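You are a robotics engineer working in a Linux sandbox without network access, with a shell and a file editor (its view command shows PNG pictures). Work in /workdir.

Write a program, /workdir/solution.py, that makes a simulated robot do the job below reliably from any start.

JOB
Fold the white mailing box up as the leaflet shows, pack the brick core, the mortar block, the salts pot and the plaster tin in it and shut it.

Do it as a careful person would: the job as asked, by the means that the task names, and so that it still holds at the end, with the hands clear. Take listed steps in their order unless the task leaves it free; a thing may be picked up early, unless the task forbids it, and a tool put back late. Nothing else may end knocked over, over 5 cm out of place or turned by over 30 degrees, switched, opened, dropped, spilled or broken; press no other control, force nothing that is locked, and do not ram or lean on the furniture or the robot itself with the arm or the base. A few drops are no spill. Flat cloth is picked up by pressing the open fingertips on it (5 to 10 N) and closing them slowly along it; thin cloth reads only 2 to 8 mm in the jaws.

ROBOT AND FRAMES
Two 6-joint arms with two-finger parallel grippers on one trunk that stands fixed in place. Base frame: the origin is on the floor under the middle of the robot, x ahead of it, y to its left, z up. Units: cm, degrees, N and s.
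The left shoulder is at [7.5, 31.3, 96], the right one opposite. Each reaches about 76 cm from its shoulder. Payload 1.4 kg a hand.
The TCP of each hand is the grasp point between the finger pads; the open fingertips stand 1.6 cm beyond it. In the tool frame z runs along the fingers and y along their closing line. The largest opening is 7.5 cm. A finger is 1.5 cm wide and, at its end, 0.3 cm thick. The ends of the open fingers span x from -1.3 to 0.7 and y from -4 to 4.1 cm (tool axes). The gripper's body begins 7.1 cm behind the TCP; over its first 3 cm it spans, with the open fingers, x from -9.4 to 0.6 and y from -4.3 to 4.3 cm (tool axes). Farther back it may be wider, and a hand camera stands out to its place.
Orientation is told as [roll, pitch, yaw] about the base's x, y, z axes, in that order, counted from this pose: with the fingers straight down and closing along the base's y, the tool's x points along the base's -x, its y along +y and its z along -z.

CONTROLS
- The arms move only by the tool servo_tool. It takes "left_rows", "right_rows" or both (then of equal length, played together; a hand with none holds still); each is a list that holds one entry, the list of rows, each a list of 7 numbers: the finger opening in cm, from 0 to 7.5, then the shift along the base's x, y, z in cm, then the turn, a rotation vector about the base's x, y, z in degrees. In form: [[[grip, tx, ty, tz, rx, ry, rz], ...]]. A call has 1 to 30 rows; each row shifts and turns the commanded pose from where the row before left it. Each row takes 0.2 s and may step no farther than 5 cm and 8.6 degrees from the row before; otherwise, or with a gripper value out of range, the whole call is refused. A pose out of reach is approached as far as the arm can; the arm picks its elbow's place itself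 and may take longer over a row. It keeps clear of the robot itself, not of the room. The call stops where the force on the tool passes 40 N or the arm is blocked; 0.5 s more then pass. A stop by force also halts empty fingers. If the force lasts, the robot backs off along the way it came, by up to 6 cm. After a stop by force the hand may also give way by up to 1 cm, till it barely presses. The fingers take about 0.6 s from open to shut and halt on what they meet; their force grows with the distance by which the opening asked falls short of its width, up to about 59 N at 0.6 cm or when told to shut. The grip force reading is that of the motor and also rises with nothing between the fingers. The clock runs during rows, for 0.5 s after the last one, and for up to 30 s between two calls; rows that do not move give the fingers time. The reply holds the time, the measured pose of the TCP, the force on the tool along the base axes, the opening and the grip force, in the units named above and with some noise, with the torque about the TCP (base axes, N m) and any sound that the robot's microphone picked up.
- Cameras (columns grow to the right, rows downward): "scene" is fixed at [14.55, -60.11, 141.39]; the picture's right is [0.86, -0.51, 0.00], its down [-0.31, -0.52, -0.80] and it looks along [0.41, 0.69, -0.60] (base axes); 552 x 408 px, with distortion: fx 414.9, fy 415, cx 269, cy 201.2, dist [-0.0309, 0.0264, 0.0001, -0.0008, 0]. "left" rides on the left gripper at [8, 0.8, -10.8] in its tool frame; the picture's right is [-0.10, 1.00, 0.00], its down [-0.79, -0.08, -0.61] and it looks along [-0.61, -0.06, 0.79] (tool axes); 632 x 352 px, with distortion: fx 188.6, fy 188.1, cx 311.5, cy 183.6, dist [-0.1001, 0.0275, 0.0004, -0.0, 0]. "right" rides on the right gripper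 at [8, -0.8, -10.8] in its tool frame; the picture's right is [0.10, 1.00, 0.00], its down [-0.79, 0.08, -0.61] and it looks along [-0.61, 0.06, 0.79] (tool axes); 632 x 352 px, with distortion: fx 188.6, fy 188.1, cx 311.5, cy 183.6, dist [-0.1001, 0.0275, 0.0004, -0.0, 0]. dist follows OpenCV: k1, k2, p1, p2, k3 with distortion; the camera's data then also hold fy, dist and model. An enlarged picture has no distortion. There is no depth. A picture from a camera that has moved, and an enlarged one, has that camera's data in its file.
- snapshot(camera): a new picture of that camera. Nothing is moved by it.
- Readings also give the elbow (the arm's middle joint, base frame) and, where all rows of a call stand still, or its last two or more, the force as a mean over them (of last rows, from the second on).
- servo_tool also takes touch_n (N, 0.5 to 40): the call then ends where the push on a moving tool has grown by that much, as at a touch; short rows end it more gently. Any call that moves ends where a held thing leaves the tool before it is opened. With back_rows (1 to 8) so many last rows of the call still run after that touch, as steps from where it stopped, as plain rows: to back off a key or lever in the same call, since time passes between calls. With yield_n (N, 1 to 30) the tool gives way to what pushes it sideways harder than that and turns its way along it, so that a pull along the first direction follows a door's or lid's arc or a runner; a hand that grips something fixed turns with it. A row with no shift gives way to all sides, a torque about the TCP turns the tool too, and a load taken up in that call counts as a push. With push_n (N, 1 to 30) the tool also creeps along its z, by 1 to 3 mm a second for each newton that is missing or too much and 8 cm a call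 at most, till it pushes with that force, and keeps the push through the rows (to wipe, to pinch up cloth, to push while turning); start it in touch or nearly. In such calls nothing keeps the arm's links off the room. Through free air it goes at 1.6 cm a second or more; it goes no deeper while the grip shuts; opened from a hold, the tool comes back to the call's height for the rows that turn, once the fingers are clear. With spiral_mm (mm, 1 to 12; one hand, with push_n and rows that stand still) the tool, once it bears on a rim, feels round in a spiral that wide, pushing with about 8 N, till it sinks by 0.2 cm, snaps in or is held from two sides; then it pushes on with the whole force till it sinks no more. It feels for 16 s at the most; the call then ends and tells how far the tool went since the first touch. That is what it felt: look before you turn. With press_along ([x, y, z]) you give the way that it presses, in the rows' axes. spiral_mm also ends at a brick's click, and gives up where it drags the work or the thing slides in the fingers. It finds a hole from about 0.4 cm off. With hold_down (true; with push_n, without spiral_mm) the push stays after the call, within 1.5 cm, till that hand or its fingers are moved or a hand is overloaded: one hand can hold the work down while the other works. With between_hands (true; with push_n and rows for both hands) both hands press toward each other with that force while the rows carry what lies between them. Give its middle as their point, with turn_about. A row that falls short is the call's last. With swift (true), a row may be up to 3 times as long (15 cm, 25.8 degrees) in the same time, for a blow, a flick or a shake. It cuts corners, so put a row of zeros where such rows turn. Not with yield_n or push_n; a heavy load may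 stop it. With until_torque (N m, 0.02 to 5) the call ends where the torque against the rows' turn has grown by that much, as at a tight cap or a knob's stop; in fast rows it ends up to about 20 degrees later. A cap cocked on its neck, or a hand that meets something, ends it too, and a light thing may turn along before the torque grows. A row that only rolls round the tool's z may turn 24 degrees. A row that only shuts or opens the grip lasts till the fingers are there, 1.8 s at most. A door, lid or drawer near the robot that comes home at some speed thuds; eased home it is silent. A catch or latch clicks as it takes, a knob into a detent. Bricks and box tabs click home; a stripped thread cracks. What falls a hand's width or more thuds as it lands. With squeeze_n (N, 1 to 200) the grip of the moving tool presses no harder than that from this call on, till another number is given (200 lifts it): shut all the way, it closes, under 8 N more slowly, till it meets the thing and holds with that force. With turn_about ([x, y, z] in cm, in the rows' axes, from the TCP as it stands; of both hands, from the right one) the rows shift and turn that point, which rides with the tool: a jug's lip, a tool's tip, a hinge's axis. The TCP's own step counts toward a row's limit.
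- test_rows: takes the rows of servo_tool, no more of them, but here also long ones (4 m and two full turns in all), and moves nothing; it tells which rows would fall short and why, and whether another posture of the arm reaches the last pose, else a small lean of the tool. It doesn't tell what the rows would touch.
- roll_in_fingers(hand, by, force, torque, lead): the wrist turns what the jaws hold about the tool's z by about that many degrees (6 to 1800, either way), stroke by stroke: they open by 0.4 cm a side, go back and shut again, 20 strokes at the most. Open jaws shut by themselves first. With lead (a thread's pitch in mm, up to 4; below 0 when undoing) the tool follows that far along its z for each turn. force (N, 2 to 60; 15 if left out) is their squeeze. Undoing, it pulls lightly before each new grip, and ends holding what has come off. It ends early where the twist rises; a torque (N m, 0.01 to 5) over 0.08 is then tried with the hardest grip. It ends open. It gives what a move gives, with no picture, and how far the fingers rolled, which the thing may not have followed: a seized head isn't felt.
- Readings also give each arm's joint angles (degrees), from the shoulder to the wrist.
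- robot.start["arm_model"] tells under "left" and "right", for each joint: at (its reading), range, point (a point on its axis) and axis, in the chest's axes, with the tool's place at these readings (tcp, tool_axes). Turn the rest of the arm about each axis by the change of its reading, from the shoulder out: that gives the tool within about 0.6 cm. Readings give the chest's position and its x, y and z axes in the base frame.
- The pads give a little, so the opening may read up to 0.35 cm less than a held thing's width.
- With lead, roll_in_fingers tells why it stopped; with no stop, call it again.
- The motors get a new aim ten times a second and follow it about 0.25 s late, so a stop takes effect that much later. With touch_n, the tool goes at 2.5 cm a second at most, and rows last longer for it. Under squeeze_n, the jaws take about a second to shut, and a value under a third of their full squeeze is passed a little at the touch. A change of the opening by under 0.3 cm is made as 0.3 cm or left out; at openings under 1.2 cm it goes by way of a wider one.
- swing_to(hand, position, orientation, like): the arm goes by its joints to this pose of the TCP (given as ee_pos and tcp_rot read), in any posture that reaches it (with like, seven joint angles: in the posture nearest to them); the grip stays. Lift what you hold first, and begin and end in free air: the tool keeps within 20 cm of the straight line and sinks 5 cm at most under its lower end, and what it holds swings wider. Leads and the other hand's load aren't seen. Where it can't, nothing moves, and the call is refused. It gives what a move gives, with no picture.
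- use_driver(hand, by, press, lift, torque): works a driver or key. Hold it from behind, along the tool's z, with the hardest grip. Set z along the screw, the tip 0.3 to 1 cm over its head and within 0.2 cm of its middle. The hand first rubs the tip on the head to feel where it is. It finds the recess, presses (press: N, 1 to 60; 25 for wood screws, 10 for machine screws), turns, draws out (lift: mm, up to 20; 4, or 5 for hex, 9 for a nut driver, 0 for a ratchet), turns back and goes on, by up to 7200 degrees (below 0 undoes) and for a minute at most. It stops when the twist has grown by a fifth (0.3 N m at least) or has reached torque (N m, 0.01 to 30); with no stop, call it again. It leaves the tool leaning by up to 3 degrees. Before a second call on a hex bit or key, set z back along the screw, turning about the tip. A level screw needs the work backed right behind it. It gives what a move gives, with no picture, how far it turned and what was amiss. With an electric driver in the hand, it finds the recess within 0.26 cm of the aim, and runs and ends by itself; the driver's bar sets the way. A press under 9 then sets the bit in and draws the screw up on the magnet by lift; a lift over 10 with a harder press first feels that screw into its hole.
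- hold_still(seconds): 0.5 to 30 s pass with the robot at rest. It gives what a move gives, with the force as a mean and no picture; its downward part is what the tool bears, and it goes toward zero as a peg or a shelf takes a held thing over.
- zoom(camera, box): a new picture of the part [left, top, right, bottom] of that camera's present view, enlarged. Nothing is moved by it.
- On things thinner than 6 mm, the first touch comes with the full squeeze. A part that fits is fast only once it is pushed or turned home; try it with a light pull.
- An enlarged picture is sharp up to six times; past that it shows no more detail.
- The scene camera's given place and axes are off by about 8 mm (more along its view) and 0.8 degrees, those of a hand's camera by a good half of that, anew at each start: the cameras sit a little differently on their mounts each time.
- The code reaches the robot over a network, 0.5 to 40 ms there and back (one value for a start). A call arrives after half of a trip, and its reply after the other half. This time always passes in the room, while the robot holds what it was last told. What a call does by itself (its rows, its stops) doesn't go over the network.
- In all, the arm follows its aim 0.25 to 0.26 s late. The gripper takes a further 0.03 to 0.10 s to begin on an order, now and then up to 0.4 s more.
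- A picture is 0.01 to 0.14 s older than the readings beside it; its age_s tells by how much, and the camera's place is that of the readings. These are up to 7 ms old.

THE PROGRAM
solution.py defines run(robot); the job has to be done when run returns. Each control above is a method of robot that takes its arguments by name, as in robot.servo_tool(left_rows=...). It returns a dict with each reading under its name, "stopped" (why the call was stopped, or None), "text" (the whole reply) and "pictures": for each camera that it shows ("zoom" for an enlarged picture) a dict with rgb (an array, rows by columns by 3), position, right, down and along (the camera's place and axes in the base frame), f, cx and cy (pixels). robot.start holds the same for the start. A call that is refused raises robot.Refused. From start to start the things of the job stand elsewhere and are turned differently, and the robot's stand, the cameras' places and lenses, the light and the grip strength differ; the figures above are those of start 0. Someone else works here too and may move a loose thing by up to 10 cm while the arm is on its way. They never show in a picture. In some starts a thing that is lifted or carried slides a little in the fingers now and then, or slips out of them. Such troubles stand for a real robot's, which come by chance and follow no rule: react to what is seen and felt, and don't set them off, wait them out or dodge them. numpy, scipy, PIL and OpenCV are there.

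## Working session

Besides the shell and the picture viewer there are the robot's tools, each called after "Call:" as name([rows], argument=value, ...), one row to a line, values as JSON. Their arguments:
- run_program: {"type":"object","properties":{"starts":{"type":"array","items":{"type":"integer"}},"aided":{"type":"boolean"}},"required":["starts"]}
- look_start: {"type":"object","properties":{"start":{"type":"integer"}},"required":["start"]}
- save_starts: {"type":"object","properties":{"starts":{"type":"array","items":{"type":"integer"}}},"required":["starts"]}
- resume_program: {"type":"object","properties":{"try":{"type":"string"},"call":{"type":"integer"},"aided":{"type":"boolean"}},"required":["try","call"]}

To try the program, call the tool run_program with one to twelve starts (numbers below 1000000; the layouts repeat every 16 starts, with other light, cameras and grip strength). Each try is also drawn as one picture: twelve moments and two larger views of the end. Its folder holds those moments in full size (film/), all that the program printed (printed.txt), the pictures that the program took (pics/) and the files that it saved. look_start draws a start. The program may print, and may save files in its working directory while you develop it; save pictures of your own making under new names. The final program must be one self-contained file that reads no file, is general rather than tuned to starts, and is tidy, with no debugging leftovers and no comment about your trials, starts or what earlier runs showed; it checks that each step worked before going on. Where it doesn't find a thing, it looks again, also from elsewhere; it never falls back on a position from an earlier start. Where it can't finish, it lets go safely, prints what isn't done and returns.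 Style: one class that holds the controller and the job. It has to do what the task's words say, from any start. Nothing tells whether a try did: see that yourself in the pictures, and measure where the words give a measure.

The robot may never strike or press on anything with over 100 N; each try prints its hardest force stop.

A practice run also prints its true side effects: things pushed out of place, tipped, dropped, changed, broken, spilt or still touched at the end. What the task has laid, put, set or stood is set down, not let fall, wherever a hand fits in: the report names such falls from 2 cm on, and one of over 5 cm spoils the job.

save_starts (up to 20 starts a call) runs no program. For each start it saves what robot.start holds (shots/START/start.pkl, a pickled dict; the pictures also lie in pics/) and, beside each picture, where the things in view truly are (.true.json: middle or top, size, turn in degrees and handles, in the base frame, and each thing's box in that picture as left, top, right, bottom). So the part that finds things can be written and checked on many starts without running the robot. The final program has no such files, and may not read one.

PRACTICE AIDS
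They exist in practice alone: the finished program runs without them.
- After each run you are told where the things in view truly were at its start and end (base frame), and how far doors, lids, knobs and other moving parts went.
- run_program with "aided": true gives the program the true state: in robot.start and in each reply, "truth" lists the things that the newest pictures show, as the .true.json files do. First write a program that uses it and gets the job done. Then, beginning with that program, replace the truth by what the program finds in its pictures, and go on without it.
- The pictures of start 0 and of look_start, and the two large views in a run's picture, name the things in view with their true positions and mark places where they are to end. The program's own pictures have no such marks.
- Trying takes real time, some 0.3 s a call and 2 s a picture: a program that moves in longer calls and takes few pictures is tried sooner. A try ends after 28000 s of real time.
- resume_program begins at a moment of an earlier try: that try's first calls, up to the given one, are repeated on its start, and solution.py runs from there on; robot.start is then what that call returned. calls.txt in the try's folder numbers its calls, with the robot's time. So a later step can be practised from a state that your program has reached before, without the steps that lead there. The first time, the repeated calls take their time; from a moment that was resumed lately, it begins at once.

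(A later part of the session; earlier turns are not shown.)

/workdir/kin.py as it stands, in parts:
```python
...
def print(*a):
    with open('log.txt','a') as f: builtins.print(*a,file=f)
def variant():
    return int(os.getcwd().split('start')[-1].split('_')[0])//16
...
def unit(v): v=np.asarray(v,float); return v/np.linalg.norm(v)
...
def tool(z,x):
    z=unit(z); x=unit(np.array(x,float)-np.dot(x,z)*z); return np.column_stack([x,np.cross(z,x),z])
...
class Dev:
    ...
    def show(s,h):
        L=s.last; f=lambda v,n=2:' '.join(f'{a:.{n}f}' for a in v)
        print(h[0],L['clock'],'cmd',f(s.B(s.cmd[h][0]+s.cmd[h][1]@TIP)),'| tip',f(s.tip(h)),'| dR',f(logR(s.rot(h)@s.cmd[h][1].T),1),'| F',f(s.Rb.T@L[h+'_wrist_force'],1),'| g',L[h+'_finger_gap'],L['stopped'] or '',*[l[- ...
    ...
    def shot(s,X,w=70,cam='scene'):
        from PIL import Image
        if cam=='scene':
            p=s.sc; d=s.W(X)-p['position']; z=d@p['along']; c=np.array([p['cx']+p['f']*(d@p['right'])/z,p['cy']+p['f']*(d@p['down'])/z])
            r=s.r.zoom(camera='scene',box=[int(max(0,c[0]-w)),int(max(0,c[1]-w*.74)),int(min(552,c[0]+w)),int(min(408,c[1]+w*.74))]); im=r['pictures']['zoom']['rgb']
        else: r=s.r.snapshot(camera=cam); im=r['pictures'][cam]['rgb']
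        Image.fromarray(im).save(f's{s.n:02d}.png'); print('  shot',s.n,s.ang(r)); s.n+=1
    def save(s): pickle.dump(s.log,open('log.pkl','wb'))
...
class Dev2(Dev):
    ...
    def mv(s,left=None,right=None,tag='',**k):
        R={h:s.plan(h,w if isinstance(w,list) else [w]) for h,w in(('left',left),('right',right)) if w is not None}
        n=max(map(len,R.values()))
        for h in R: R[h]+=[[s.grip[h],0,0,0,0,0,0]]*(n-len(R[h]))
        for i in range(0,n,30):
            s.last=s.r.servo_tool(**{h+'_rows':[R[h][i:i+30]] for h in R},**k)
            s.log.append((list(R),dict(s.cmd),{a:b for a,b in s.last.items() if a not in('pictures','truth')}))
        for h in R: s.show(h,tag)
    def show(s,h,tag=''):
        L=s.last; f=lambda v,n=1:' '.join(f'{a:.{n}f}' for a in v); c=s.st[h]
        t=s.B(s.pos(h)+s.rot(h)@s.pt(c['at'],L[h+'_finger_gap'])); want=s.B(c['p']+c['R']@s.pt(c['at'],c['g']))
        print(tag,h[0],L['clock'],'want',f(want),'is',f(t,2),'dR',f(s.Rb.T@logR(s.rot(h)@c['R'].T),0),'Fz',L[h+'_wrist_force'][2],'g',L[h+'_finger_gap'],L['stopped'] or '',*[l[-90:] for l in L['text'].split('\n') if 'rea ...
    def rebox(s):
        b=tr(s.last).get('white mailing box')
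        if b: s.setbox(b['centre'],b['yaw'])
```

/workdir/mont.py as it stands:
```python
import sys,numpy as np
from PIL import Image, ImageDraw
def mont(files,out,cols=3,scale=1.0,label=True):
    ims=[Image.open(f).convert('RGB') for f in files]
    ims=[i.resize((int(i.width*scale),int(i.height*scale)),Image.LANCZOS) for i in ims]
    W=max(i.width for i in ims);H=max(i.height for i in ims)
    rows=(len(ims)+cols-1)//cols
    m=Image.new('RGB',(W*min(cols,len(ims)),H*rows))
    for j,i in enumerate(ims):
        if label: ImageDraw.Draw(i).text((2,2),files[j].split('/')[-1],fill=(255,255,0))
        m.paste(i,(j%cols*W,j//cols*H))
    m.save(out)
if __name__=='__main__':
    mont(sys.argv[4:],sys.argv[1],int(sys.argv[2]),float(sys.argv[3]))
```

```bash
cd /workdir && python3 -c "
import json
d=json.load(open('shots/0/pics/000_scene.true.json'))
for k,v in d.items():
    if k!='things': print(k,v)
for t in d['things']: print({k:v for k,v in t.items() if k!='box'})
" | cut -c1-420; ls runs/002_start8/pics runs/003_start8/pics; ls /tmp/*.png 2>/dev/null | head -50
```

```text
time_s 0.0
{'name': 'white mailing box', 'centre': [47.0, 8.0, 74.1], 'size': [20.3, 15.3, 0.3], 'yaw': 15.0, 'tilt': 0, 'foot_top_z': [74.0, 74.3]}
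{'name': 'brick core', 'centre': [72.1, 39.1, 75.4], 'size': [4.4, 4.4, 2.9], 'yaw': 20.0, 'tilt': 0, 'foot_top_z': [74.0, 76.9]}
{'name': 'white mailing box inside', 'top': [46.9, 8.2, 74.3], 'size': [17.6, 11.6], 'yaw': 15.0}
{'name': 'mortar block', 'centre': [63.8, 52.3, 75.4], 'size': [4.0, 4.0, 2.8], 'yaw': -166.0, 'tilt': 0, 'foot_top_z': [74.0, 76.8]}
{'name': 'salts pot', 'centre': [64.4, -23.9, 75.5], 'size': [4.4, 4.4, 3.0], 'yaw': 43.0, 'tilt': 0, 'foot_top_z': [74.0, 77.0]}
{'name': 'plaster tin', 'centre': [45.7, -28.1, 75.3], 'size': [5.2, 5.2, 2.6], 'yaw': 17.0, 'tilt': 0, 'foot_top_z': [74.0, 76.6]}
{'name': 'white mailing box left front ear', 'centre': [37.2, -5.2, 74.1], 'handles': [[38.8, -7.1, 74.1]], 'moves': 'turns', 'axis': [-0.97, -0.26, 0.0], 'pivot': [36.3, -2.4, 74.1], 'now': -0.0, 'shut_open': [90.0, 0.0]}
{'name': 'white mailing box left side', 'centre': [34.5, 4.7, 74.1], 'moves': 'turns', 'axis': [-0.26, 0.97, 0.0], 'pivot': [37.2, 5.4, 74.1], 'now': 0.0, 'shut_open': [90.0, 0.0]}
{'name': 'white mailing box lid flap', 'centre': [39.2, 36.8, 74.1], 'handles': [[38.8, 38.3, 74.1]], 'moves': 'turns', 'axis': [0.97, 0.26, 0.0], 'pivot': [39.8, 34.5, 74.1], 'now': 0.0, 'shut_open': [90.0, 0.0]}
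{'name': 'white mailing box left lid wing', 'centre': [30.2, 24.9, 74.1], 'handles': [[28.1, 25.7, 74.1]], 'moves': 'turns', 'axis': [-0.26, 0.97, 0.0], 'pivot': [32.3, 25.1, 74.1], 'now': 0.0, 'shut_open': [90.0, 0.0]}
{'name': 'white mailing box left back ear', 'centre': [31.8, 14.6, 74.1], 'handles': [[32.3, 17.0, 74.1]], 'moves': 'turns', 'axis': [0.97, 0.26, 0.0], 'pivot': [32.5, 11.7, 74.1], 'now': 0.0, 'shut_open': [90.0, 0.0]}
{'name': 'white mailing box front wall', 'centre': [49.7, -2.0, 74.1], 'moves': 'turns', 'axis': [-0.97, -0.26, 0.0], 'pivot': [49.0, 0.6, 74.1], 'now': -0.0, 'shut_open': [90.0, 0.0]}
{'name': 'white mailing box wall top', 'centre': [50.5, -5.0, 74.1], 'moves': 'turns', 'axis': [-0.97, -0.26, 0.0], 'pivot': [50.4, -4.7, 74.1], 'now': -0.0, 'shut_open': [90.0, 0.0]}
{'name': 'white mailing box inner wall', 'centre': [51.3, -7.9, 74.1], 'handles': [[51.8, -9.8, 74.1]], 'moves': 'turns', 'axis': [-0.97, -0.26, 0.0], 'pivot': [50.6, -5.3, 74.1], 'now': -0.0, 'shut_open': [90.0, 0.0]}
{'name': 'white mailing box lid', 'centre': [41.7, 27.7, 74.1], 'moves': 'turns', 'axis': [0.97, 0.26, 0.0], 'pivot': [43.5, 20.7, 74.1], 'now': 0.0, 'shut_open': [90.0, 0.0]}
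{'name': 'white mailing box back wall', 'centre': [44.2, 18.1, 74.1], 'moves': 'turns', 'axis': [0.97, 0.26, 0.0], 'pivot': [45.0, 15.4, 74.1], 'now': -0.0, 'shut_open': [90.0, 0.0]}
runs/002_start8/pics:
000_left.json
000_left.png
000_right.json
000_right.png
000_scene.json
000_scene.png
002_zoom.json
002_zoom.png
003_zoom.json
003_zoom.png
004_zoom.json
004_zoom.png
005_zoom.json
005_zoom.png
006_zoom.json
006_zoom.png
007_zoom.json
007_zoom.png
008_zoom.json
008_zoom.png
009_zoom.json
009_zoom.png
010_zoom.json
010_zoom.png
011_zoom.json
011_zoom.png

runs/003_start8/pics:
000_left.json
000_left.png
000_right.json
000_right.png
000_scene.json
000_scene.png
004_zoom.json
004_zoom.png
005_zoom.json
005_zoom.png
006_right.json
006_right.png
008_zoom.json
008_zoom.png
009_right.json
009_right.png
011_zoom.json
011_zoom.png
012_zoom.json
012_zoom.png
013_right.json
013_right.png
016_zoom.json
016_zoom.png
017_zoom.json
017_zoom.png
018_right.json
018_right.png
020_zoom.json
020_zoom.png
021_right.json
021_right.png
023_zoom.json
023_zoom.png
024_zoom.json
024_zoom.png
025_right.json
025_right.png
/tmp/a.png
/tmp/b.png
/tmp/m0.png
/tmp/m1.png
```

```bash
cd /workdir && python3 mont.py /tmp/a.png 2 1 runs/009_start24/s00.png runs/009_start24/s01.png runs/009_start24/s02.png runs/009_start24/s03.png; cat runs/009_start40/log.txt | grep -v IK | cut -c1-200 | head -30
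```

```text
 l 4.2 want 1.0 2.0 0.3 is 0.56 2.44 0.28 dR 1 0 -1 Fz 19.0 g 0.0  >> box [0.  0.  0.1] -4.0 0 
 r 4.2 want 12.0 -8.0 8.0 is 11.71 -8.06 8.19 dR -0 -0 -0 Fz 0.5 g 3.9  >> box [0.  0.  0.1] -4.0 0 
  shot 0 >> box [0.  0.  0.1] -4.0 0 
y dir [-1.  0. -0.]
gam5 N3 push r 6.9 want 15.6 -4.0 0.0 is 15.08 -4.39 0.14 dR -1 2 0 Fz 4.9 g 7.5  >> box [0.  0.  0.1] -4.0 0 
   lift r 8.2 want 15.3 -4.0 1.8 is 13.29 -4.48 0.73 dR -2 4 -0 Fz -1.8 g 7.5  >> box [0.  0.  0.1] -4.0 0 
   hold r 10.8 want 15.3 -4.0 1.8 is 13.27 -4.48 0.72 dR -2 5 -0 Fz -1.9 g 7.5  >> box [0.  0.  0.1] -4.0 0 
   off r 11.7 want 17.5 -4.0 2.0 is 17.49 -3.65 2.62 dR 1 -1 -0 Fz 1.1 g 7.5  >> box [0.  0.  0.1] -4.0 0 
gam5 N7 push r 13.8 want 15.6 -4.0 0.0 is 15.06 -4.41 -0.13 dR -0 2 -0 Fz 2.1 g 7.5  >> box [-0.1  0.1  0.1] -5.0 0 
  shot 1 >> box [-0.1  0.1  0.1] -5.0 0 
   lift r 15.4 want 15.3 -4.0 1.8 is 14.71 -4.59 0.83 dR -1 2 -0 Fz -4.2 g 7.5  >> box [-0.4  0.2  0.1] -6.0 0 rs=9
   hold r 17.9 want 15.3 -4.0 1.8 is 14.64 -4.63 0.85 dR -1 2 -0 Fz -2.4 g 7.5  >> box [-0.5  0.2  0.1] -6.0 0 rs=9
   off r 19.1 want 17.5 -4.0 2.0 is 17.58 -3.64 2.64 dR 0 -1 0 Fz 2.6 g 7.5  >> box [-0.5  0.2  0.1] -6.0 0 
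gam15 N3 push r 21.5 want 15.6 -4.0 0.0 is 15.32 -4.17 0.25 dR -1 1 -0 Fz 5.6 g 4.0  >> box [0.  0.  0.1] -6.0 0 
   lift r 22.8 want 15.3 -4.0 1.8 is 15.48 -4.14 0.90 dR -0 0 -0 Fz -3.5 g 3.98  >> box [0.  0.  0.1] -6.0 0 rs=6
   hold r 25.4 want 15.3 -4.0 1.8 is 15.47 -4.14 0.91 dR -0 0 -0 Fz -3.4 g 3.98  >> box [0.  0.  0.1] -6.0 0 rs=6
   off r 26.5 want 17.5 -4.0 2.0 is 17.44 -3.56 2.49 dR -0 -0 0 Fz 0.6 g 3.96  >> box [0.  0.  0.1] -6.0 0 
gam15 N7 push r 28.6 want 15.6 -4.0 0.0 is 15.08 -4.04 0.25 dR -0 2 0 Fz 5.1 g 4.02  >> box [0.  0.  0.1] -7.0 0 
  shot 2 >> box [0.  0.  0.1] -7.0 0 
   lift r 30.1 want 15.3 -4.0 1.8 is 15.02 -4.10 0.98 dR -0 1 -0 Fz -2.9 g 4.0  >> box [-0.2  0.1  0.1] -7.0 0 rs=7
   hold r 32.7 want 15.3 -4.0 1.8 is 14.98 -4.11 0.98 dR -0 1 -0 Fz -2.6 g 4.0  >> box [-0.2  0.1  0.1] -7.0 0 rs=7
   off r 33.8 want 17.5 -4.0 2.0 is 17.63 -3.37 2.84 dR 0 -1 0 Fz 1.4 g 3.96  >> box [-0.2  0.1  0.1] -7.0 0 
gam25 N3 push r 36.2 want 15.6 -4.0 0.0 is 16.26 -3.57 1.01 dR 1 -3 -0 Fz 7.8 g 3.98  >> box [0.  0.  0.1] -7.0 0 
   lift r 37.5 want 15.3 -4.0 1.8 is 15.55 -3.91 0.90 dR 0 -1 -1 Fz -2.8 g 3.98  >> box [0.  0.  0.1] -7.0 0 rs=4
   hold r 40.0 want 15.3 -4.0 1.8 is 15.59 -3.90 0.95 dR 0 -1 -1 Fz -3.1 g 3.98  >> box [0.  0.  0.1] -7.0 0 rs=4
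   off r 41.0 want 17.5 -4.0 2.0 is 16.26 -4.08 2.25 dR 0 -1 -0 Fz 1.7 g 3.96  >> box [0.  0.  0.1] -7.0 0 rs=1
gam25 N7 push r 42.9 want 15.6 -4.0 0.0 is 16.59 -3.67 0.86 dR 1 -3 -0 Fz 5.6 g 3.98   row 7 (row 7: joint 4 at its end (1 is at the shoulder); short by 2.0 cm and 5.0 degrees) >> box [0.  0.  0.1] -7
  shot 3 >> box [0.  0.  0.1] -7.0 0 rs=1
   lift r 44.5 want 15.3 -4.0 1.8 is 15.72 -4.03 0.75 dR 0 -1 -0 Fz -2.4 g 3.96  >> box [0.  0.  0.1] -7.0 0 rs=2
   hold r 47.0 want 15.3 -4.0 1.8 is 15.71 -4.03 0.75 dR 0 -1 -0 Fz -2.8 g 3.96  >> box [0.  0.  0.1] -7.0 0 rs=2
```

View /tmp/a.png

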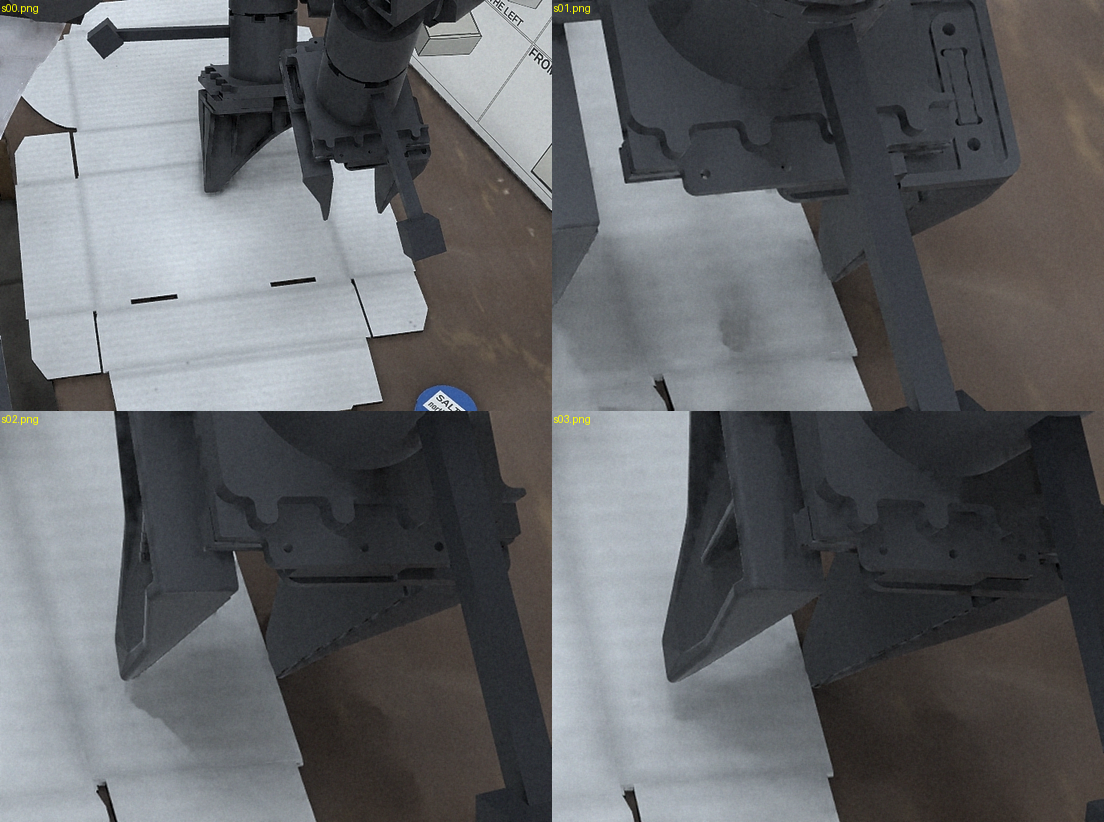

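```bash
cd /workdir && cat > exp.py <<'EOF'
def scoopR(gam,lat,d=np.array([-1.,0,0]),l=np.array([0,1.,0])):
    g=np.radians(gam); z0=unit(lat*l+[0,0,-1]); z=z0*np.cos(g)+d*np.sin(g)
    yv=-d*np.cos(g)+z0*np.sin(g); R=np.column_stack([np.cross(yv,z),yv,z]); side=1
    if R[:,0]@l>0: R=R@np.diag([-1,-1,1]); side=-1
    return R,side
def run(robot):
    V=variant()
    D=Dev2(robot); D.rebox()
    RL=tool([0,-.5,-1],[-1,0,0])
    D.mv(left=[dict(p=[-1,6,10],R=RL,g=0),dict(p=[-1,2,2]),dict(p=[-1,2,.3],step=1),dict(F=[0,0,-18])],right=dict(p=[12,-8,8],R=tool([0,.3,-1],[0,-1,0]),g=4,at=[0,-1,0]))
    D.shot([5,0,0],110)
    R,side=scoopR(15,.45); N=4; dn=2.5; v=-3
    D.mv(right=[dict(p=[16.8,v,2],R=R,g=4,at=[0,side,0],F=[0,0,0]),dict(p=[16.8,v,0],F=[0,0,-dn],n=3),dict(p=[15.6,v,0],F=[-N-dn,0,-dn],n=4)],tag='push')
    def A(t,r): t=np.radians(t); return [10.15+r*np.cos(t)+.15*np.sin(t),v,.14+r*np.sin(t)-.15*np.cos(t)]
    def Fa(t,n): t=np.radians(t); return [-n*np.cos(t)-2*np.sin(t),0,-n*np.sin(t)+2*np.cos(t)]
    D.mv(right=[dict(p=[15.6,v,.2],F=[-N,0,0]),dict(p=A(15,5.47),F=Fa(15,N),n=2)],tag='lift')
    D.mv(right=[dict(p=A(30,5.4),F=Fa(30,N-1),n=2)],tag='30')
    D.mv(right=[dict(p=A(45,5.2),F=Fa(45,1),n=2)],tag='45')
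    D.mv(right=[dict(p=A(60,4.5),F=Fa(60,0),n=2,g=2)],tag='60')
    D.shot([10,-3,0],60)
    cur=60
    for tgt in ((90,110,130,150,170),(90,110,130,150,170),(130,130,130,175))[V]:
        D.mv(right=[dict(p=A(t,4.3),F=Fa(t,0),g=0) for t in np.linspace(cur,tgt,8)],tag=f'to {tgt}')
        D.last=robot.hold_still(seconds=[.5,8,.5][V]); D.show('right','  held')
        if V==0: D.shot([10,-3,0],60)
        cur=max(tgt-75,35)
        D.mv(right=[dict(p=A(t,4.3),F=[0,0,0]) for t in np.linspace(tgt,cur,6)],tag=f'  back {cur}')
        D.last=robot.hold_still(seconds=3); D.show('right','  3s')
    D.last=robot.hold_still(seconds=20); D.show('right','  20s')
    D.mv(right=dict(p=[17,v,9]),left=[dict(F=[0,0,0]),dict(p=[-1,6,10])])
    D.save()
EOF
cat kin.py exp.py > solution.py
```

```text
(no output)
```

Call:
run_program(starts=[8,24,40], aided=true)

```text
start 8: the program ran to its end; ended at 76 s after 35 calls; force stops 0; side effects: none; picture: runs/010_start8/film.png
truly, at the start (base frame, cm): white mailing box middle [34.5, -4.3, 74.1], turned -4.0 degrees; brick core middle [30.4, 44.7, 75.4], turned -50.0 degrees; white mailing box inside top [34.6, -4.1, 74.3], turned -4.0 degrees; mortar block middle [28.7, 33.0, 75.4], turned -94.0 degrees; salts pot middle [45.8, -27.7, 75.5], turned -62.0 degrees; plaster tin middle [36.7, -35.8, 75.3], turned -37.0 degrees; white mailing box front wall middle [33.8, -14.7, 74.1], turned to -0.0 degrees (shut 90.0, open 0.0); white mailing box lid middle [36.1, 16.0, 74.1], turned to 0.0 degrees (shut 90.0, open 0.0); white mailing box wall top middle [33.5, -17.8, 74.1], turned to -0.0 degrees (shut 90.0, open 0.0); white mailing box back wall middle [35.3, 6.1, 74.1], turned to -0.0 degrees (shut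 90.0, open 0.0); white mailing box left lid wing middle [24.4, 17.2, 74.1], turned to 0.0 degrees (shut 90.0, open 0.0); white mailing box inner wall middle [33.3, -20.8, 74.1], turned to -0.0 degrees (shut 90.0, open 0.0); white mailing box left front ear middle [20.9, -13.6, 74.1], turned to -0.0 degrees (shut 90.0, open 0.0); white mailing box left back ear middle [22.5, 6.9, 74.1], turned to 0.0 degrees (shut 90.0, open 0.0); white mailing box left side middle [21.7, -3.3, 74.1], turned to 0.0 degrees (shut 90.0, open 0.0); white mailing box lid flap middle [36.8, 25.4, 74.1], turned to 0.0 degrees (shut 90.0, open 0.0)
truly, at the end (base frame, cm): white mailing box middle [34.5, -4.3, 74.2], turned -4.0 degrees; brick core middle [30.4, 44.7, 75.4], turned -50.0 degrees; white mailing box inside top [34.5, -4.2, 74.3], turned -4.0 degrees; mortar block middle [28.7, 33.0, 75.4], turned -94.0 degrees; salts pot middle [45.8, -27.7, 75.5], turned -62.0 degrees; plaster tin middle [36.7, -35.8, 75.3], turned -37.0 degrees; white mailing box back wall middle [35.3, 6.1, 74.2], turned to 0.0 degrees (shut 90.0, open 0.0); white mailing box right side middle [47.4, -5.3, 74.2], turned to 0.0 degrees (shut 90.0, open 0.0); white mailing box right front ear middle [46.6, -15.5, 74.2], turned to 0.0 degrees (shut 90.0, open 0.0); white mailing box left back ear middle [22.5, 6.9, 74.2], turned to 0.0 degrees (shut 90.0, open 0.0); white mailing box lid middle [36.1, 15.9, 74.2], turned to -0.0 degrees (shut 90.0, open 0.0); white mailing box left side middle [21.7, -3.3, 74.2], turned to 0.0 degrees (shut 90.0, open 0.0); white mailing box right back ear middle [48.2, 4.9, 74.2], turned to 0.0 degrees (shut 90.0, open 0.0); white mailing box left lid wing middle [24.4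, 17.2, 74.2], turned to 0.0 degrees (shut 90.0, open 0.0); white mailing box front wall middle [33.7, -14.7, 74.2], turned to 0.0 degrees (shut 90.0, open 0.0); white mailing box right lid wing middle [47.9, 15.4, 74.2], turned to 0.0 degrees (shut 90.0, open 0.0)
truly, parts that move: white mailing box front wall turns from 90 (shut) to 0 (open) degrees: -0 at the start, -0 to -0 on the way, 0 at the end; white mailing box lid turns from 90 (shut) to 0 (open) degrees: 0 at the start, 0 to 0 on the way, -0 at the end; white mailing box wall top turns from 90 (shut) to 0 (open) degrees: -0 at the start, -0 to -0 on the way, -0 at the end; white mailing box back wall turns from 90 (shut) to 0 (open) degrees: -0 at the start, -0 to -0 on the way, 0 at the end; white mailing box left lid wing turns from 90 (shut) to 0 (open) degrees: 0 at the start, 0 to 0 on the way, 0 at the end; white mailing box inner wall turns from 90 (shut) to 0 (open) degrees: -0 at the start, -0 to -0 on the way, 0 at the end; white mailing box left front ear turns from 90 (shut) to 0 (open) degrees: -0 at the start, -0 to -0 on the way, -0 at the end; white mailing box left back ear turns from 90 (shut) to 0 (open) degrees: 0 at the start, 0 to 0 on the way, 0 at the end

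start 24: the program ran to its end; ended at 113 s after 30 calls; force stops 0; side effects: none; picture: runs/010_start24/film.png
truly, at the start (base frame, cm): white mailing box middle [34.5, -4.3, 74.1], turned -4.0 degrees; brick core middle [30.4, 44.7, 75.4], turned -50.0 degrees; white mailing box inside top [34.6, -4.1, 74.3], turned -4.0 degrees; mortar block middle [28.7, 33.0, 75.4], turned -94.0 degrees; salts pot middle [45.8, -27.7, 75.5], turned -62.0 degrees; plaster tin middle [36.7, -35.8, 75.3], turned -37.0 degrees; white mailing box front wall middle [33.8, -14.7, 74.1], turned to -0.0 degrees (shut 90.0, open 0.0); white mailing box lid middle [36.1, 16.0, 74.1], turned to 0.0 degrees (shut 90.0, open 0.0); white mailing box back wall middle [35.3, 6.1, 74.1], turned to -0.0 degrees (shut 90.0, open 0.0); white mailing box wall top middle [33.5, -17.8, 74.1], turned to -0.0 degrees (shut 90.0, open 0.0); white mailing box left lid wing middle [24.4, 17.2, 74.1], turned to 0.0 degrees (shut 90.0, open 0.0); white mailing box left back ear middle [22.5, 6.9, 74.1], turned to 0.0 degrees (shut 90.0, open 0.0); white mailing box left front ear middle [20.9, -13.6, 74.1], turned to -0.0 degrees (shut 90.0, open 0.0); white mailing box inner wall middle [33.3, -20.8, 74.1], turned to -0.0 degrees (shut 90.0, open 0.0); white mailing box left side middle [21.7, -3.3, 74.1], turned to 0.0 degrees (shut 90.0, open 0.0); white mailing box lid flap middle [36.8, 25.4, 74.1], turned to 0.0 degrees (shut 90.0, open 0.0)
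truly, at the end (base frame, cm): white mailing box middle [34.5, -4.3, 74.2], turned -4.0 degrees; brick core middle [30.4, 44.7, 75.4], turned -50.0 degrees; white mailing box inside top [34.6, -4.1, 74.3], turned -4.0 degrees; mortar block middle [28.7, 33.0, 75.4], turned -94.0 degrees; salts pot middle [45.8, -27.7, 75.5], turned -62.0 degrees; plaster tin middle [36.7, -35.8, 75.3], turned -37.0 degrees; white mailing box back wall middle [35.3, 6.1, 74.2], turned to 0.0 degrees (shut 90.0, open 0.0); white mailing box right side middle [47.4, -5.3, 74.2], turned to 0.0 degrees (shut 90.0, open 0.0); white mailing box right front ear middle [46.6, -15.5, 74.2], turned to -0.0 degrees (shut 90.0, open 0.0); white mailing box left back ear middle [22.5, 6.9, 74.2], turned to 0.0 degrees (shut 90.0, open 0.0); white mailing box lid middle [36.1, 16.0, 74.2], turned to -0.0 degrees (shut 90.0, open 0.0); white mailing box left side middle [21.7, -3.3, 74.2], turned to 0.0 degrees (shut 90.0, open 0.0); white mailing box right back ear middle [48.2, 4.9, 74.2], turned to 0.0 degrees (shut 90.0, open 0.0); white mailing box left lid wing middle [24.4, 17.2, 74.2], turned to 0.0 degrees (shut 90.0, open 0.0); white mailing box front wall middle [33.7, -14.7, 74.2], turned to -0.0 degrees (shut 90.0, open 0.0); white mailing box right lid wing middle [47.9, 15.4, 74.2], turned to 0.0 degrees (shut 90.0, open 0.0)
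truly, parts that move: white mailing box front wall turns from 90 (shut) to 0 (open) degrees: -0 at the start, -0 to -0 on the way, -0 at the end; white mailing box lid turns from 90 (shut) to 0 (open) degrees: 0 at the start, 0 to 0 on the way, -0 at the end; white mailing box back wall turns from 90 (shut) to 0 (open) degrees: -0 at the start, -0 to -0 on the way, 0 at the end; white mailing box wall top turns from 90 (shut) to 0 (open) degrees: -0 at the start, -0 to -0 on the way, 0 at the end; white mailing box left lid wing turns from 90 (shut) to 0 (open) degrees: 0 at the start, 0 to 0 on the way, 0 at the end; white mailing box left back ear turns from 90 (shut) to 0 (open) degrees: 0 at the start, 0 to 0 on the way, 0 at the end; white mailing box left front ear turns from 90 (shut) to 0 (open) degrees: -0 at the start, -0 to -0 on the way, -0 at the end; white mailing box inner wall turns from 90 (shut) to 0 (open) degrees: -0 at the start, -0 to -0 on the way, 0 at the end

start 40: the program ran to its end; ended at 68 s after 26 calls; force stops 0; side effects: none; picture: runs/010_start40/film.png
truly, at the start (base frame, cm): white mailing box middle [34.5, -4.3, 74.1], turned -4.0 degrees; brick core middle [30.4, 44.7, 75.4], turned -50.0 degrees; white mailing box inside top [34.6, -4.1, 74.3], turned -4.0 degrees; mortar block middle [28.7, 33.0, 75.4], turned -94.0 degrees; salts pot middle [45.8, -27.7, 75.5], turned -62.0 degrees; plaster tin middle [36.7, -35.8, 75.3], turned -37.0 degrees; white mailing box front wall middle [33.8, -14.7, 74.1], turned to -0.0 degrees (shut 90.0, open 0.0); white mailing box wall top middle [33.5, -17.8, 74.1], turned to -0.0 degrees (shut 90.0, open 0.0); white mailing box lid middle [36.1, 16.0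, 74.1], turned to 0.0 degrees (shut 90.0, open 0.0); white mailing box left lid wing middle [24.4, 17.2, 74.1], turned to 0.0 degrees (shut 90.0, open 0.0); white mailing box inner wall middle [33.3, -20.8, 74.1], turned to -0.0 degrees (shut 90.0, open 0.0); white mailing box left front ear middle [20.9, -13.6, 74.1], turned to -0.0 degrees (shut 90.0, open 0.0); white mailing box back wall middle [35.3, 6.1, 74.1], turned to -0.0 degrees (shut 90.0, open 0.0); white mailing box left back ear middle [22.5, 6.9, 74.1], turned to 0.0 degrees (shut 90.0, open 0.0); white mailing box left side middle [21.7, -3.3, 74.1], turned to 0.0 degrees (shut 90.0, open 0.0); white mailing box lid flap middle [36.8, 25.4, 74.1], turned to 0.0 degrees (shut 90.0, open 0.0)
truly, at the end (base frame, cm): white mailing box middle [34.5, -4.3, 74.2], turned -4.0 degrees; brick core middle [30.4, 44.7, 75.4], turned -50.0 degrees; white mailing box inside top [34.5, -4.2, 74.3], turned -4.0 degrees; mortar block middle [28.7, 33.0, 75.4], turned -94.0 degrees; salts pot middle [45.8, -27.7, 75.5], turned -62.0 degrees; plaster tin middle [36.7, -35.8, 75.3], turned -37.0 degrees; white mailing box back wall middle [35.3, 6.1, 74.2], turned to -0.0 degrees (shut 90.0, open 0.0); white mailing box right side middle [47.4, -5.3, 74.2], turned to 0.0 degrees (shut 90.0, open 0.0); white mailing box right front ear middle [46.6, -15.5, 74.2], turned to 0.0 degrees (shut 90.0, open 0.0); white mailing box left back ear middle [22.5, 6.9, 74.2], turned to 0.0 degrees (shut 90.0, open 0.0); white mailing box lid middle [36.1, 15.9, 74.1], turned to -0.0 degrees (shut 90.0, open 0.0); white mailing box left side middle [21.7, -3.3, 74.2], turned to 0.0 degrees (shut 90.0, open 0.0); white mailing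 box right back ear middle [48.2, 4.9, 74.2], turned to 0.0 degrees (shut 90.0, open 0.0); white mailing box left lid wing middle [24.4, 17.2, 74.1], turned to 0.0 degrees (shut 90.0, open 0.0); white mailing box front wall middle [33.7, -14.7, 74.2], turned to 0.0 degrees (shut 90.0, open 0.0); white mailing box right lid wing middle [47.9, 15.4, 74.1], turned to 0.0 degrees (shut 90.0, open 0.0)
truly, parts that move: white mailing box front wall turns from 90 (shut) to 0 (open) degrees: -0 at the start, -0 to -0 on the way, 0 at the end; white mailing box wall top turns from 90 (shut) to 0 (open) degrees: -0 at the start, -0 to -0 on the way, -0 at the end; white mailing box lid turns from 90 (shut) to 0 (open) degrees: 0 at the start, 0 to 0 on the way, -0 at the end; white mailing box left lid wing turns from 90 (shut) to 0 (open) degrees: 0 at the start, 0 to 0 on the way, 0 at the end; white mailing box inner wall turns from 90 (shut) to 0 (open) degrees: -0 at the start, -0 to -0 on the way, -0 at the end; white mailing box left front ear turns from 90 (shut) to 0 (open) degrees: -0 at the start, -0 to -0 on the way, 0 at the end; white mailing box back wall turns from 90 (shut) to 0 (open) degrees: -0 at the start, -0 to -0 on the way, -0 at the end; white mailing box left back ear turns from 90 (shut) to 0 (open) degrees: 0 at the start, 0 to 0 on the way, 0 at the end
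```

```bash
cd /workdir && for s in 8 24 40; do grep -v IK runs/010_start$s/log.txt | cut -c1-170 | head -12; done; python3 mont.py /tmp/a.png 3 0.8 runs/010_start8/s0[0-5].png
```

```text
 l 4.1 want -1.0 2.0 0.3 is -1.36 2.42 0.32 dR 1 0 -0 Fz 19.0 g 0.0  >> box [0.  0.  0.1] -4.0 0 
 r 4.1 want 12.0 -8.0 8.0 is 11.58 -8.11 8.21 dR -0 0 -0 Fz -0.3 g 3.9  >> box [0.  0.  0.1] -4.0 0 
  shot 0 >> box [0.  0.  0.1] -4.0 0 
push r 7.0 want 15.6 -3.0 0.0 is 15.40 -2.94 0.28 dR -0 0 0 Fz 3.6 g 3.95  >> box [0.  0.  0.1] -4.0 0 
lift r 8.1 want 15.5 -3.0 1.4 is 15.49 -2.90 0.67 dR 0 0 0 Fz -3.1 g 3.94  >> box [0.  0.  0.1] -4.0 0 rs=3
30 r 9.0 want 14.9 -3.0 2.7 is 12.56 -3.68 1.84 dR -2 5 -0 Fz -1.9 g 3.9  >> box [0.  0.  0.1] -4.0 0 
45 r 9.9 want 13.9 -3.0 3.7 is 12.21 -3.42 3.20 dR -1 4 -0 Fz -0.5 g 3.9  >> box [0.  0.  0.1] -4.0 0 
60 r 10.8 want 12.5 -3.0 4.0 is 11.13 -3.36 3.57 dR -1 4 -0 Fz -2.1 g 2.02  >> box [0.  0.  0.1] -4.0 0 
  shot 1 >> box [0.  0.  0.1] -4.0 0 
to 90 r 13.1 want 10.3 -3.0 4.4 is 8.77 -3.48 3.91 dR -1 4 -0 Fz -1.9 g 0.0  >> box [0.  0.  0.1] -4.0 0 
  held r 14.2 want 10.3 -3.0 4.4 is 8.72 -3.51 3.89 dR -1 4 -0 Fz -1.4 g 0.0  >> box [0.  0.  0.1] -4.0 0 
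  shot 2 >> box [0.  0.  0.1] -4.0 0 
 l 4.1 want -1.0 2.0 0.3 is -1.42 2.42 0.31 dR 1 1 -0 Fz 19.8 g 0.0  >> box [0.  0.  0.1] -4.0 0 
 r 4.1 want 12.0 -8.0 8.0 is 11.64 -7.99 8.26 dR -0 0 -0 Fz 0.7 g 3.88  >> box [0.  0.  0.1] -4.0 0 
  shot 0 >> box [0.  0.  0.1] -4.0 0 
push r 6.9 want 15.6 -3.0 0.0 is 15.38 -3.07 0.32 dR -0 1 0 Fz 3.4 g 3.95  >> box [0.  0.  0.1] -4.0 0 
lift r 8.0 want 15.5 -3.0 1.4 is 15.48 -3.07 0.82 dR -0 0 0 Fz -1.2 g 3.95  >> box [0.  0.  0.1] -4.0 0 rs=5
30 r 8.9 want 14.9 -3.0 2.7 is 12.58 -3.58 2.03 dR -2 5 -0 Fz -2.3 g 3.88  >> box [0.  0.  0.1] -4.0 0 
45 r 9.8 want 13.9 -3.0 3.7 is 12.26 -3.47 3.24 dR -1 4 -0 Fz -0.5 g 3.88  >> box [0.  0.  0.1] -4.0 0 
60 r 10.8 want 12.5 -3.0 4.0 is 11.30 -3.39 3.69 dR -1 3 -0 Fz -1.2 g 1.96  >> box [0.  0.  0.1] -4.0 0 
  shot 1 >> box [0.  0.  0.1] -4.0 0 
to 90 r 13.0 want 10.3 -3.0 4.4 is 8.70 -3.51 3.89 dR -1 4 -0 Fz -0.7 g 0.0  >> box [0.  0.  0.1] -4.0 0 
  held r 21.5 want 10.3 -3.0 4.4 is 8.65 -3.51 3.92 dR -1 4 -0 Fz -0.4 g 0.0  >> box [0.  0.  0.1] -4.0 0 
  back 35 r 23.3 want 13.8 -3.0 2.5 is 13.67 -2.73 2.99 dR 1 0 -0 Fz 0.3 g 0.0  >> box [0.  0.  0.1] -4.0 0 
 l 4.5 want -1.0 2.0 0.3 is -1.16 2.33 0.34 dR 1 -0 -0 Fz 19.3 g 0.0  >> box [0.  0.  0.1] -4.0 0 
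 r 4.5 want 12.0 -8.0 8.0 is 11.71 -8.05 8.19 dR -0 -0 -0 Fz 0.5 g 3.9  >> box [0.  0.  0.1] -4.0 0 
  shot 0 >> box [0.  0.  0.1] -4.0 0 
push r 7.4 want 15.6 -3.0 0.0 is 15.39 -2.99 0.30 dR -0 1 0 Fz 3.9 g 3.94  >> box [0.  0.  0.1] -4.0 0 
lift r 8.6 want 15.5 -3.0 1.4 is 15.49 -2.95 0.78 dR 0 0 -0 Fz -3.1 g 3.94  >> box [0.  0.  0.1] -4.0 0 rs=4
30 r 9.5 want 14.9 -3.0 2.7 is 12.90 -3.71 1.82 dR -2 5 -0 Fz -0.6 g 3.9  >> box [0.  0.  0.1] -4.0 0 
45 r 10.4 want 13.9 -3.0 3.7 is 12.30 -3.42 3.25 dR -1 4 -0 Fz -1.5 g 3.9  >> box [0.  0.  0.1] -4.0 0 
60 r 11.4 want 12.5 -3.0 4.0 is 11.22 -3.34 3.69 dR -1 3 -0 Fz -2.0 g 2.02  >> box [0.  0.  0.1] -4.0 0 
  shot 1 >> box [0.  0.  0.1] -4.0 0 
to 130 r 13.7 want 7.5 -3.0 3.5 is 6.21 -3.50 2.62 dR -1 4 -0 Fz -3.0 g 0.0  >> box [0.  0.  0.1] -4.0 0 
  held r 14.7 want 7.5 -3.0 3.5 is 6.17 -3.52 2.61 dR -1 4 -0 Fz -1.0 g 0.0  >> box [0.  0.  0.1] -4.0 0 
  back 55 r 16.5 want 12.7 -3.0 3.6 is 12.61 -2.75 4.00 dR 0 -0 -0 Fz 0.3 g 0.0  >> box [0.  0.  0.1] -4.0 0 
```

View /tmp/a.png

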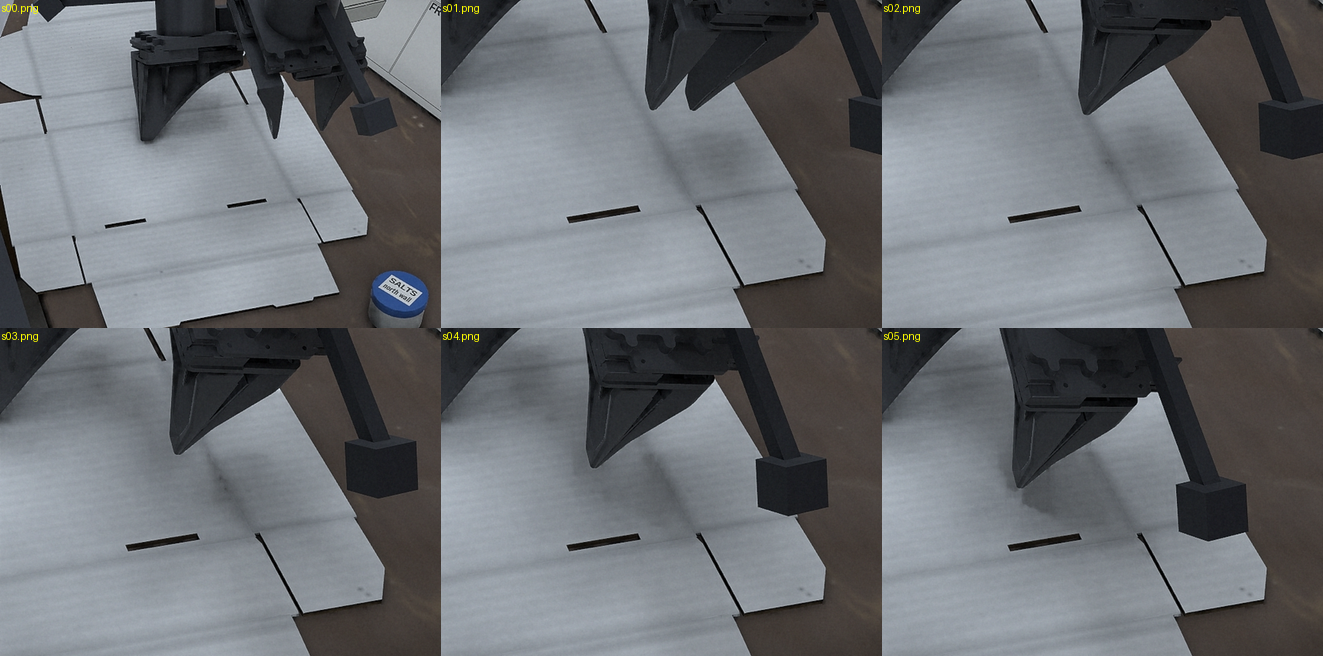

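```bash
cd /workdir && cat > exp.py <<'EOF'
def scoopR(gam,lat,d=np.array([-1.,0,0]),l=np.array([0,1.,0])):
    g=np.radians(gam); z0=unit(lat*l+[0,0,-1]); z=z0*np.cos(g)+d*np.sin(g)
    yv=-d*np.cos(g)+z0*np.sin(g); R=np.column_stack([np.cross(yv,z),yv,z]); side=1
    if R[:,0]@l>0: R=R@np.diag([-1,-1,1]); side=-1
    return R,side
def run(robot):
    V=variant()
    D=Dev2(robot); D.rebox()
    RL=tool([0,-.5,-1],[-1,0,0])
    D.mv(left=[dict(p=[-1,6,10],R=RL,g=0),dict(p=[1,0,2]),dict(p=[1,0,.3],step=1),dict(F=[0,0,-24])],right=dict(p=[12,-8,8],R=tool([0,.3,-1],[0,-1,0]),g=4,at=[0,-1,0]))
    D.shot([5,0,0],110)
    R,side=scoopR(10,.45); N=(8,13)[V]; dn=2.5; v=-1
    D.mv(right=[dict(p=[16.8,v,2],R=R,g=4,at=[0,side,0],F=[0,0,0]),dict(p=[16.8,v,0],F=[0,0,-dn],n=3),dict(p=[15.6,v,0],F=[-N-dn,0,-dn],n=4)],left=[dict(n=8),dict(F=[N/2,0,-24],n=4)],tag='push')
    def A(t,r): t=np.radians(t); return [10.15+r*np.cos(t)+.15*np.sin(t),v,.14+r*np.sin(t)-.15*np.cos(t)]
    def Fa(t,n,T=2): t=np.radians(t); return [-n*np.cos(t)-T*np.sin(t),0,-n*np.sin(t)+T*np.cos(t)]
    for t in (5,10,15,20,25,30,40,50):
        D.mv(right=[dict(p=A(t,5.47),F=Fa(t,N),n=2)],tag=f'lift {t}')
    D.shot([10,-3,0],60)
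    D.mv(right=[dict(p=A(60,5.47),F=Fa(60,2),n=2)],tag='60')
    D.mv(right=[dict(F=[0,0,0]),dict(p=A(40,8))],tag='off')
    D.last=robot.hold_still(seconds=3); D.show('right','  3s')
    D.mv(right=dict(p=[17,v,9]),left=[dict(F=[0,0,0]),dict(p=[-1,6,10])])
    D.save()
EOF
cat kin.py exp.py > solution.py
```

```text
(no output)
```

Call:
run_program(starts=[8,24], aided=true)

```text
start 8: the program ran to its end; ended at 23 s after 16 calls; force stops 0; side effects: none; picture: runs/011_start8/film.png
truly, at the start (base frame, cm): white mailing box middle [34.5, -4.3, 74.1], turned -4.0 degrees; brick core middle [30.4, 44.7, 75.4], turned -50.0 degrees; white mailing box inside top [34.6, -4.1, 74.3], turned -4.0 degrees; mortar block middle [28.7, 33.0, 75.4], turned -94.0 degrees; salts pot middle [45.8, -27.7, 75.5], turned -62.0 degrees; plaster tin middle [36.7, -35.8, 75.3], turned -37.0 degrees; white mailing box front wall middle [33.8, -14.7, 74.1], turned to -0.0 degrees (shut 90.0, open 0.0); white mailing box lid middle [36.1, 16.0, 74.1], turned to 0.0 degrees (shut 90.0, open 0.0); white mailing box wall top middle [33.5, -17.8, 74.1], turned to -0.0 degrees (shut 90.0, open 0.0); white mailing box back wall middle [35.3, 6.1, 74.1], turned to -0.0 degrees (shut 90.0, open 0.0); white mailing box left lid wing middle [24.4, 17.2, 74.1], turned to 0.0 degrees (shut 90.0, open 0.0); white mailing box inner wall middle [33.3, -20.8, 74.1], turned to -0.0 degrees (shut 90.0, open 0.0); white mailing box left front ear middle [20.9, -13.6, 74.1], turned to -0.0 degrees (shut 90.0, open 0.0); white mailing box left back ear middle [22.5, 6.9, 74.1], turned to 0.0 degrees (shut 90.0, open 0.0); white mailing box left side middle [21.7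, -3.3, 74.1], turned to 0.0 degrees (shut 90.0, open 0.0); white mailing box lid flap middle [36.8, 25.4, 74.1], turned to 0.0 degrees (shut 90.0, open 0.0)
truly, at the end (base frame, cm): white mailing box middle [33.9, -4.3, 74.2], turned -5.0 degrees; brick core middle [30.4, 44.7, 75.4], turned -50.0 degrees; white mailing box inside top [33.9, -4.1, 74.3], turned -5.0 degrees; mortar block middle [28.7, 33.0, 75.4], turned -94.0 degrees; salts pot middle [45.8, -27.7, 75.5], turned -62.0 degrees; plaster tin middle [36.7, -35.8, 75.3], turned -37.0 degrees; white mailing box back wall middle [34.7, 6.1, 74.1], turned to 0.0 degrees (shut 90.0, open 0.0); white mailing box left back ear middle [21.9, 7.0, 74.2], turned to 0.0 degrees (shut 90.0, open 0.0); white mailing box right side middle [46.8, -5.4, 74.2], turned to 0.0 degrees (shut 90.0, open 0.0); leaflet middle [70.1, 3.7, 87.3], turned -78.0 degrees; white mailing box left side middle [21.0, -3.3, 74.2], turned to 0.0 degrees (shut 90.0, open 0.0); white mailing box lid middle [35.6, 15.9, 74.1], turned to -0.0 degrees (shut 90.0, open 0.0); white mailing box right front ear middle [45.9, -15.6, 74.2], turned to 0.0 degrees (shut 90.0, open 0.0); white mailing box right back ear middle [47.6, 4.8, 74.2], turned to 0.0 degrees (shut 90.0, open 0.0); white mailing box left lid wing middle [23.8, 17.2, 74.2], turned to 0.0 degrees (shut 90.0, open 0.0); white mailing box front wall middle [33.0, -14.7, 74.1], turned to -0.0 degrees (shut 90.0, open 0.0)
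truly, parts that move: white mailing box front wall turns from 90 (shut) to 0 (open) degrees: -0 at the start, -0 to -0 on the way, -0 at the end; white mailing box lid turns from 90 (shut) to 0 (open) degrees: 0 at the start, 0 to 0 on the way, -0 at the end; white mailing box wall top turns from 90 (shut) to 0 (open) degrees: -0 at the start, -0 to -0 on the way, 0 at the end; white mailing box back wall turns from 90 (shut) to 0 (open) degrees: -0 at the start, -0 to -0 on the way, 0 at the end; white mailing box left lid wing turns from 90 (shut) to 0 (open) degrees: 0 at the start, 0 to 0 on the way, 0 at the end; white mailing box inner wall turns from 90 (shut) to 0 (open) degrees: -0 at the start, -0 to -0 on the way, -0 at the end; white mailing box left front ear turns from 90 (shut) to 0 (open) degrees: -0 at the start, -0 to -0 on the way, 0 at the end; white mailing box left back ear turns from 90 (shut) to 0 (open) degrees: 0 at the start, 0 to 0 on the way, 0 at the end

start 24: the program ran to its end; ended at 23 s after 16 calls; force stops 0; side effects: none; picture: runs/011_start24/film.png
truly, at the start (base frame, cm): white mailing box middle [34.5, -4.3, 74.1], turned -4.0 degrees; brick core middle [30.4, 44.7, 75.4], turned -50.0 degrees; white mailing box inside top [34.6, -4.1, 74.3], turned -4.0 degrees; mortar block middle [28.7, 33.0, 75.4], turned -94.0 degrees; salts pot middle [45.8, -27.7, 75.5], turned -62.0 degrees; plaster tin middle [36.7, -35.8, 75.3], turned -37.0 degrees; white mailing box front wall middle [33.8, -14.7, 74.1], turned to -0.0 degrees (shut 90.0, open 0.0); white mailing box lid middle [36.1, 16.0, 74.1], turned to 0.0 degrees (shut 90.0, open 0.0); white mailing box back wall middle [35.3, 6.1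, 74.1], turned to -0.0 degrees (shut 90.0, open 0.0); white mailing box wall top middle [33.5, -17.8, 74.1], turned to -0.0 degrees (shut 90.0, open 0.0); white mailing box left lid wing middle [24.4, 17.2, 74.1], turned to 0.0 degrees (shut 90.0, open 0.0); white mailing box left back ear middle [22.5, 6.9, 74.1], turned to 0.0 degrees (shut 90.0, open 0.0); white mailing box left front ear middle [20.9, -13.6, 74.1], turned to -0.0 degrees (shut 90.0, open 0.0); white mailing box inner wall middle [33.3, -20.8, 74.1], turned to -0.0 degrees (shut 90.0, open 0.0); white mailing box left side middle [21.7, -3.3, 74.1], turned to 0.0 degrees (shut 90.0, open 0.0); white mailing box lid flap middle [36.8, 25.4, 74.1], turned to 0.0 degrees (shut 90.0, open 0.0)
truly, at the end (base frame, cm): white mailing box middle [32.9, -4.3, 74.2], turned -5.0 degrees; brick core middle [30.4, 44.7, 75.4], turned -50.0 degrees; white mailing box inside top [32.9, -4.2, 74.3], turned -5.0 degrees; mortar block middle [28.7, 33.0, 75.4], turned -94.0 degrees; salts pot middle [45.8, -27.7, 75.5], turned -62.0 degrees; plaster tin middle [36.7, -35.8, 75.3], turned -37.0 degrees; white mailing box back wall middle [33.8, 6.0, 74.1], turned to 0.0 degrees (shut 90.0, open 0.0); leaflet middle [70.1, 3.7, 87.3], turned -78.0 degrees; white mailing box left back ear middle [21.0, 7.0, 74.2], turned to 0.0 degrees (shut 90.0, open 0.0); white mailing box left side middle [20.0, -3.2, 74.2], turned to 0.0 degrees (shut 90.0, open 0.0); white mailing box lid middle [34.7, 15.9, 74.1], turned to 0.0 degrees (shut 90.0, open 0.0); white mailing box left lid wing middle [23.0, 17.3, 74.2], turned to 0.0 degrees (shut 90.0, open 0.0); white mailing box right side middle [45.7, -5.5, 74.2], turned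 to 0.0 degrees (shut 90.0, open 0.0); white mailing box right back ear middle [46.7, 4.7, 74.2], turned to 0.0 degrees (shut 90.0, open 0.0); white mailing box right front ear middle [44.8, -15.7, 74.2], turned to 0.0 degrees (shut 90.0, open 0.0); white mailing box front wall middle [31.9, -14.7, 74.2], turned to -0.0 degrees (shut 90.0, open 0.0)
truly, parts that move: white mailing box front wall turns from 90 (shut) to 0 (open) degrees: -0 at the start, -0 to -0 on the way, -0 at the end; white mailing box lid turns from 90 (shut) to 0 (open) degrees: 0 at the start, 0 to 0 on the way, 0 at the end; white mailing box back wall turns from 90 (shut) to 0 (open) degrees: -0 at the start, -0 to -0 on the way, 0 at the end; white mailing box wall top turns from 90 (shut) to 0 (open) degrees: -0 at the start, -0 to -0 on the way, -0 at the end; white mailing box left lid wing turns from 90 (shut) to 0 (open) degrees: 0 at the start, 0 to 0 on the way, 0 at the end; white mailing box left back ear turns from 90 (shut) to 0 (open) degrees: 0 at the start, 0 to 0 on the way, 0 at the end; white mailing box left front ear turns from 90 (shut) to 0 (open) degrees: -0 at the start, -0 to -0 on the way, -0 at the end; white mailing box inner wall turns from 90 (shut) to 0 (open) degrees: -0 at the start, -0 to -0 on the way, -0 at the end
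```

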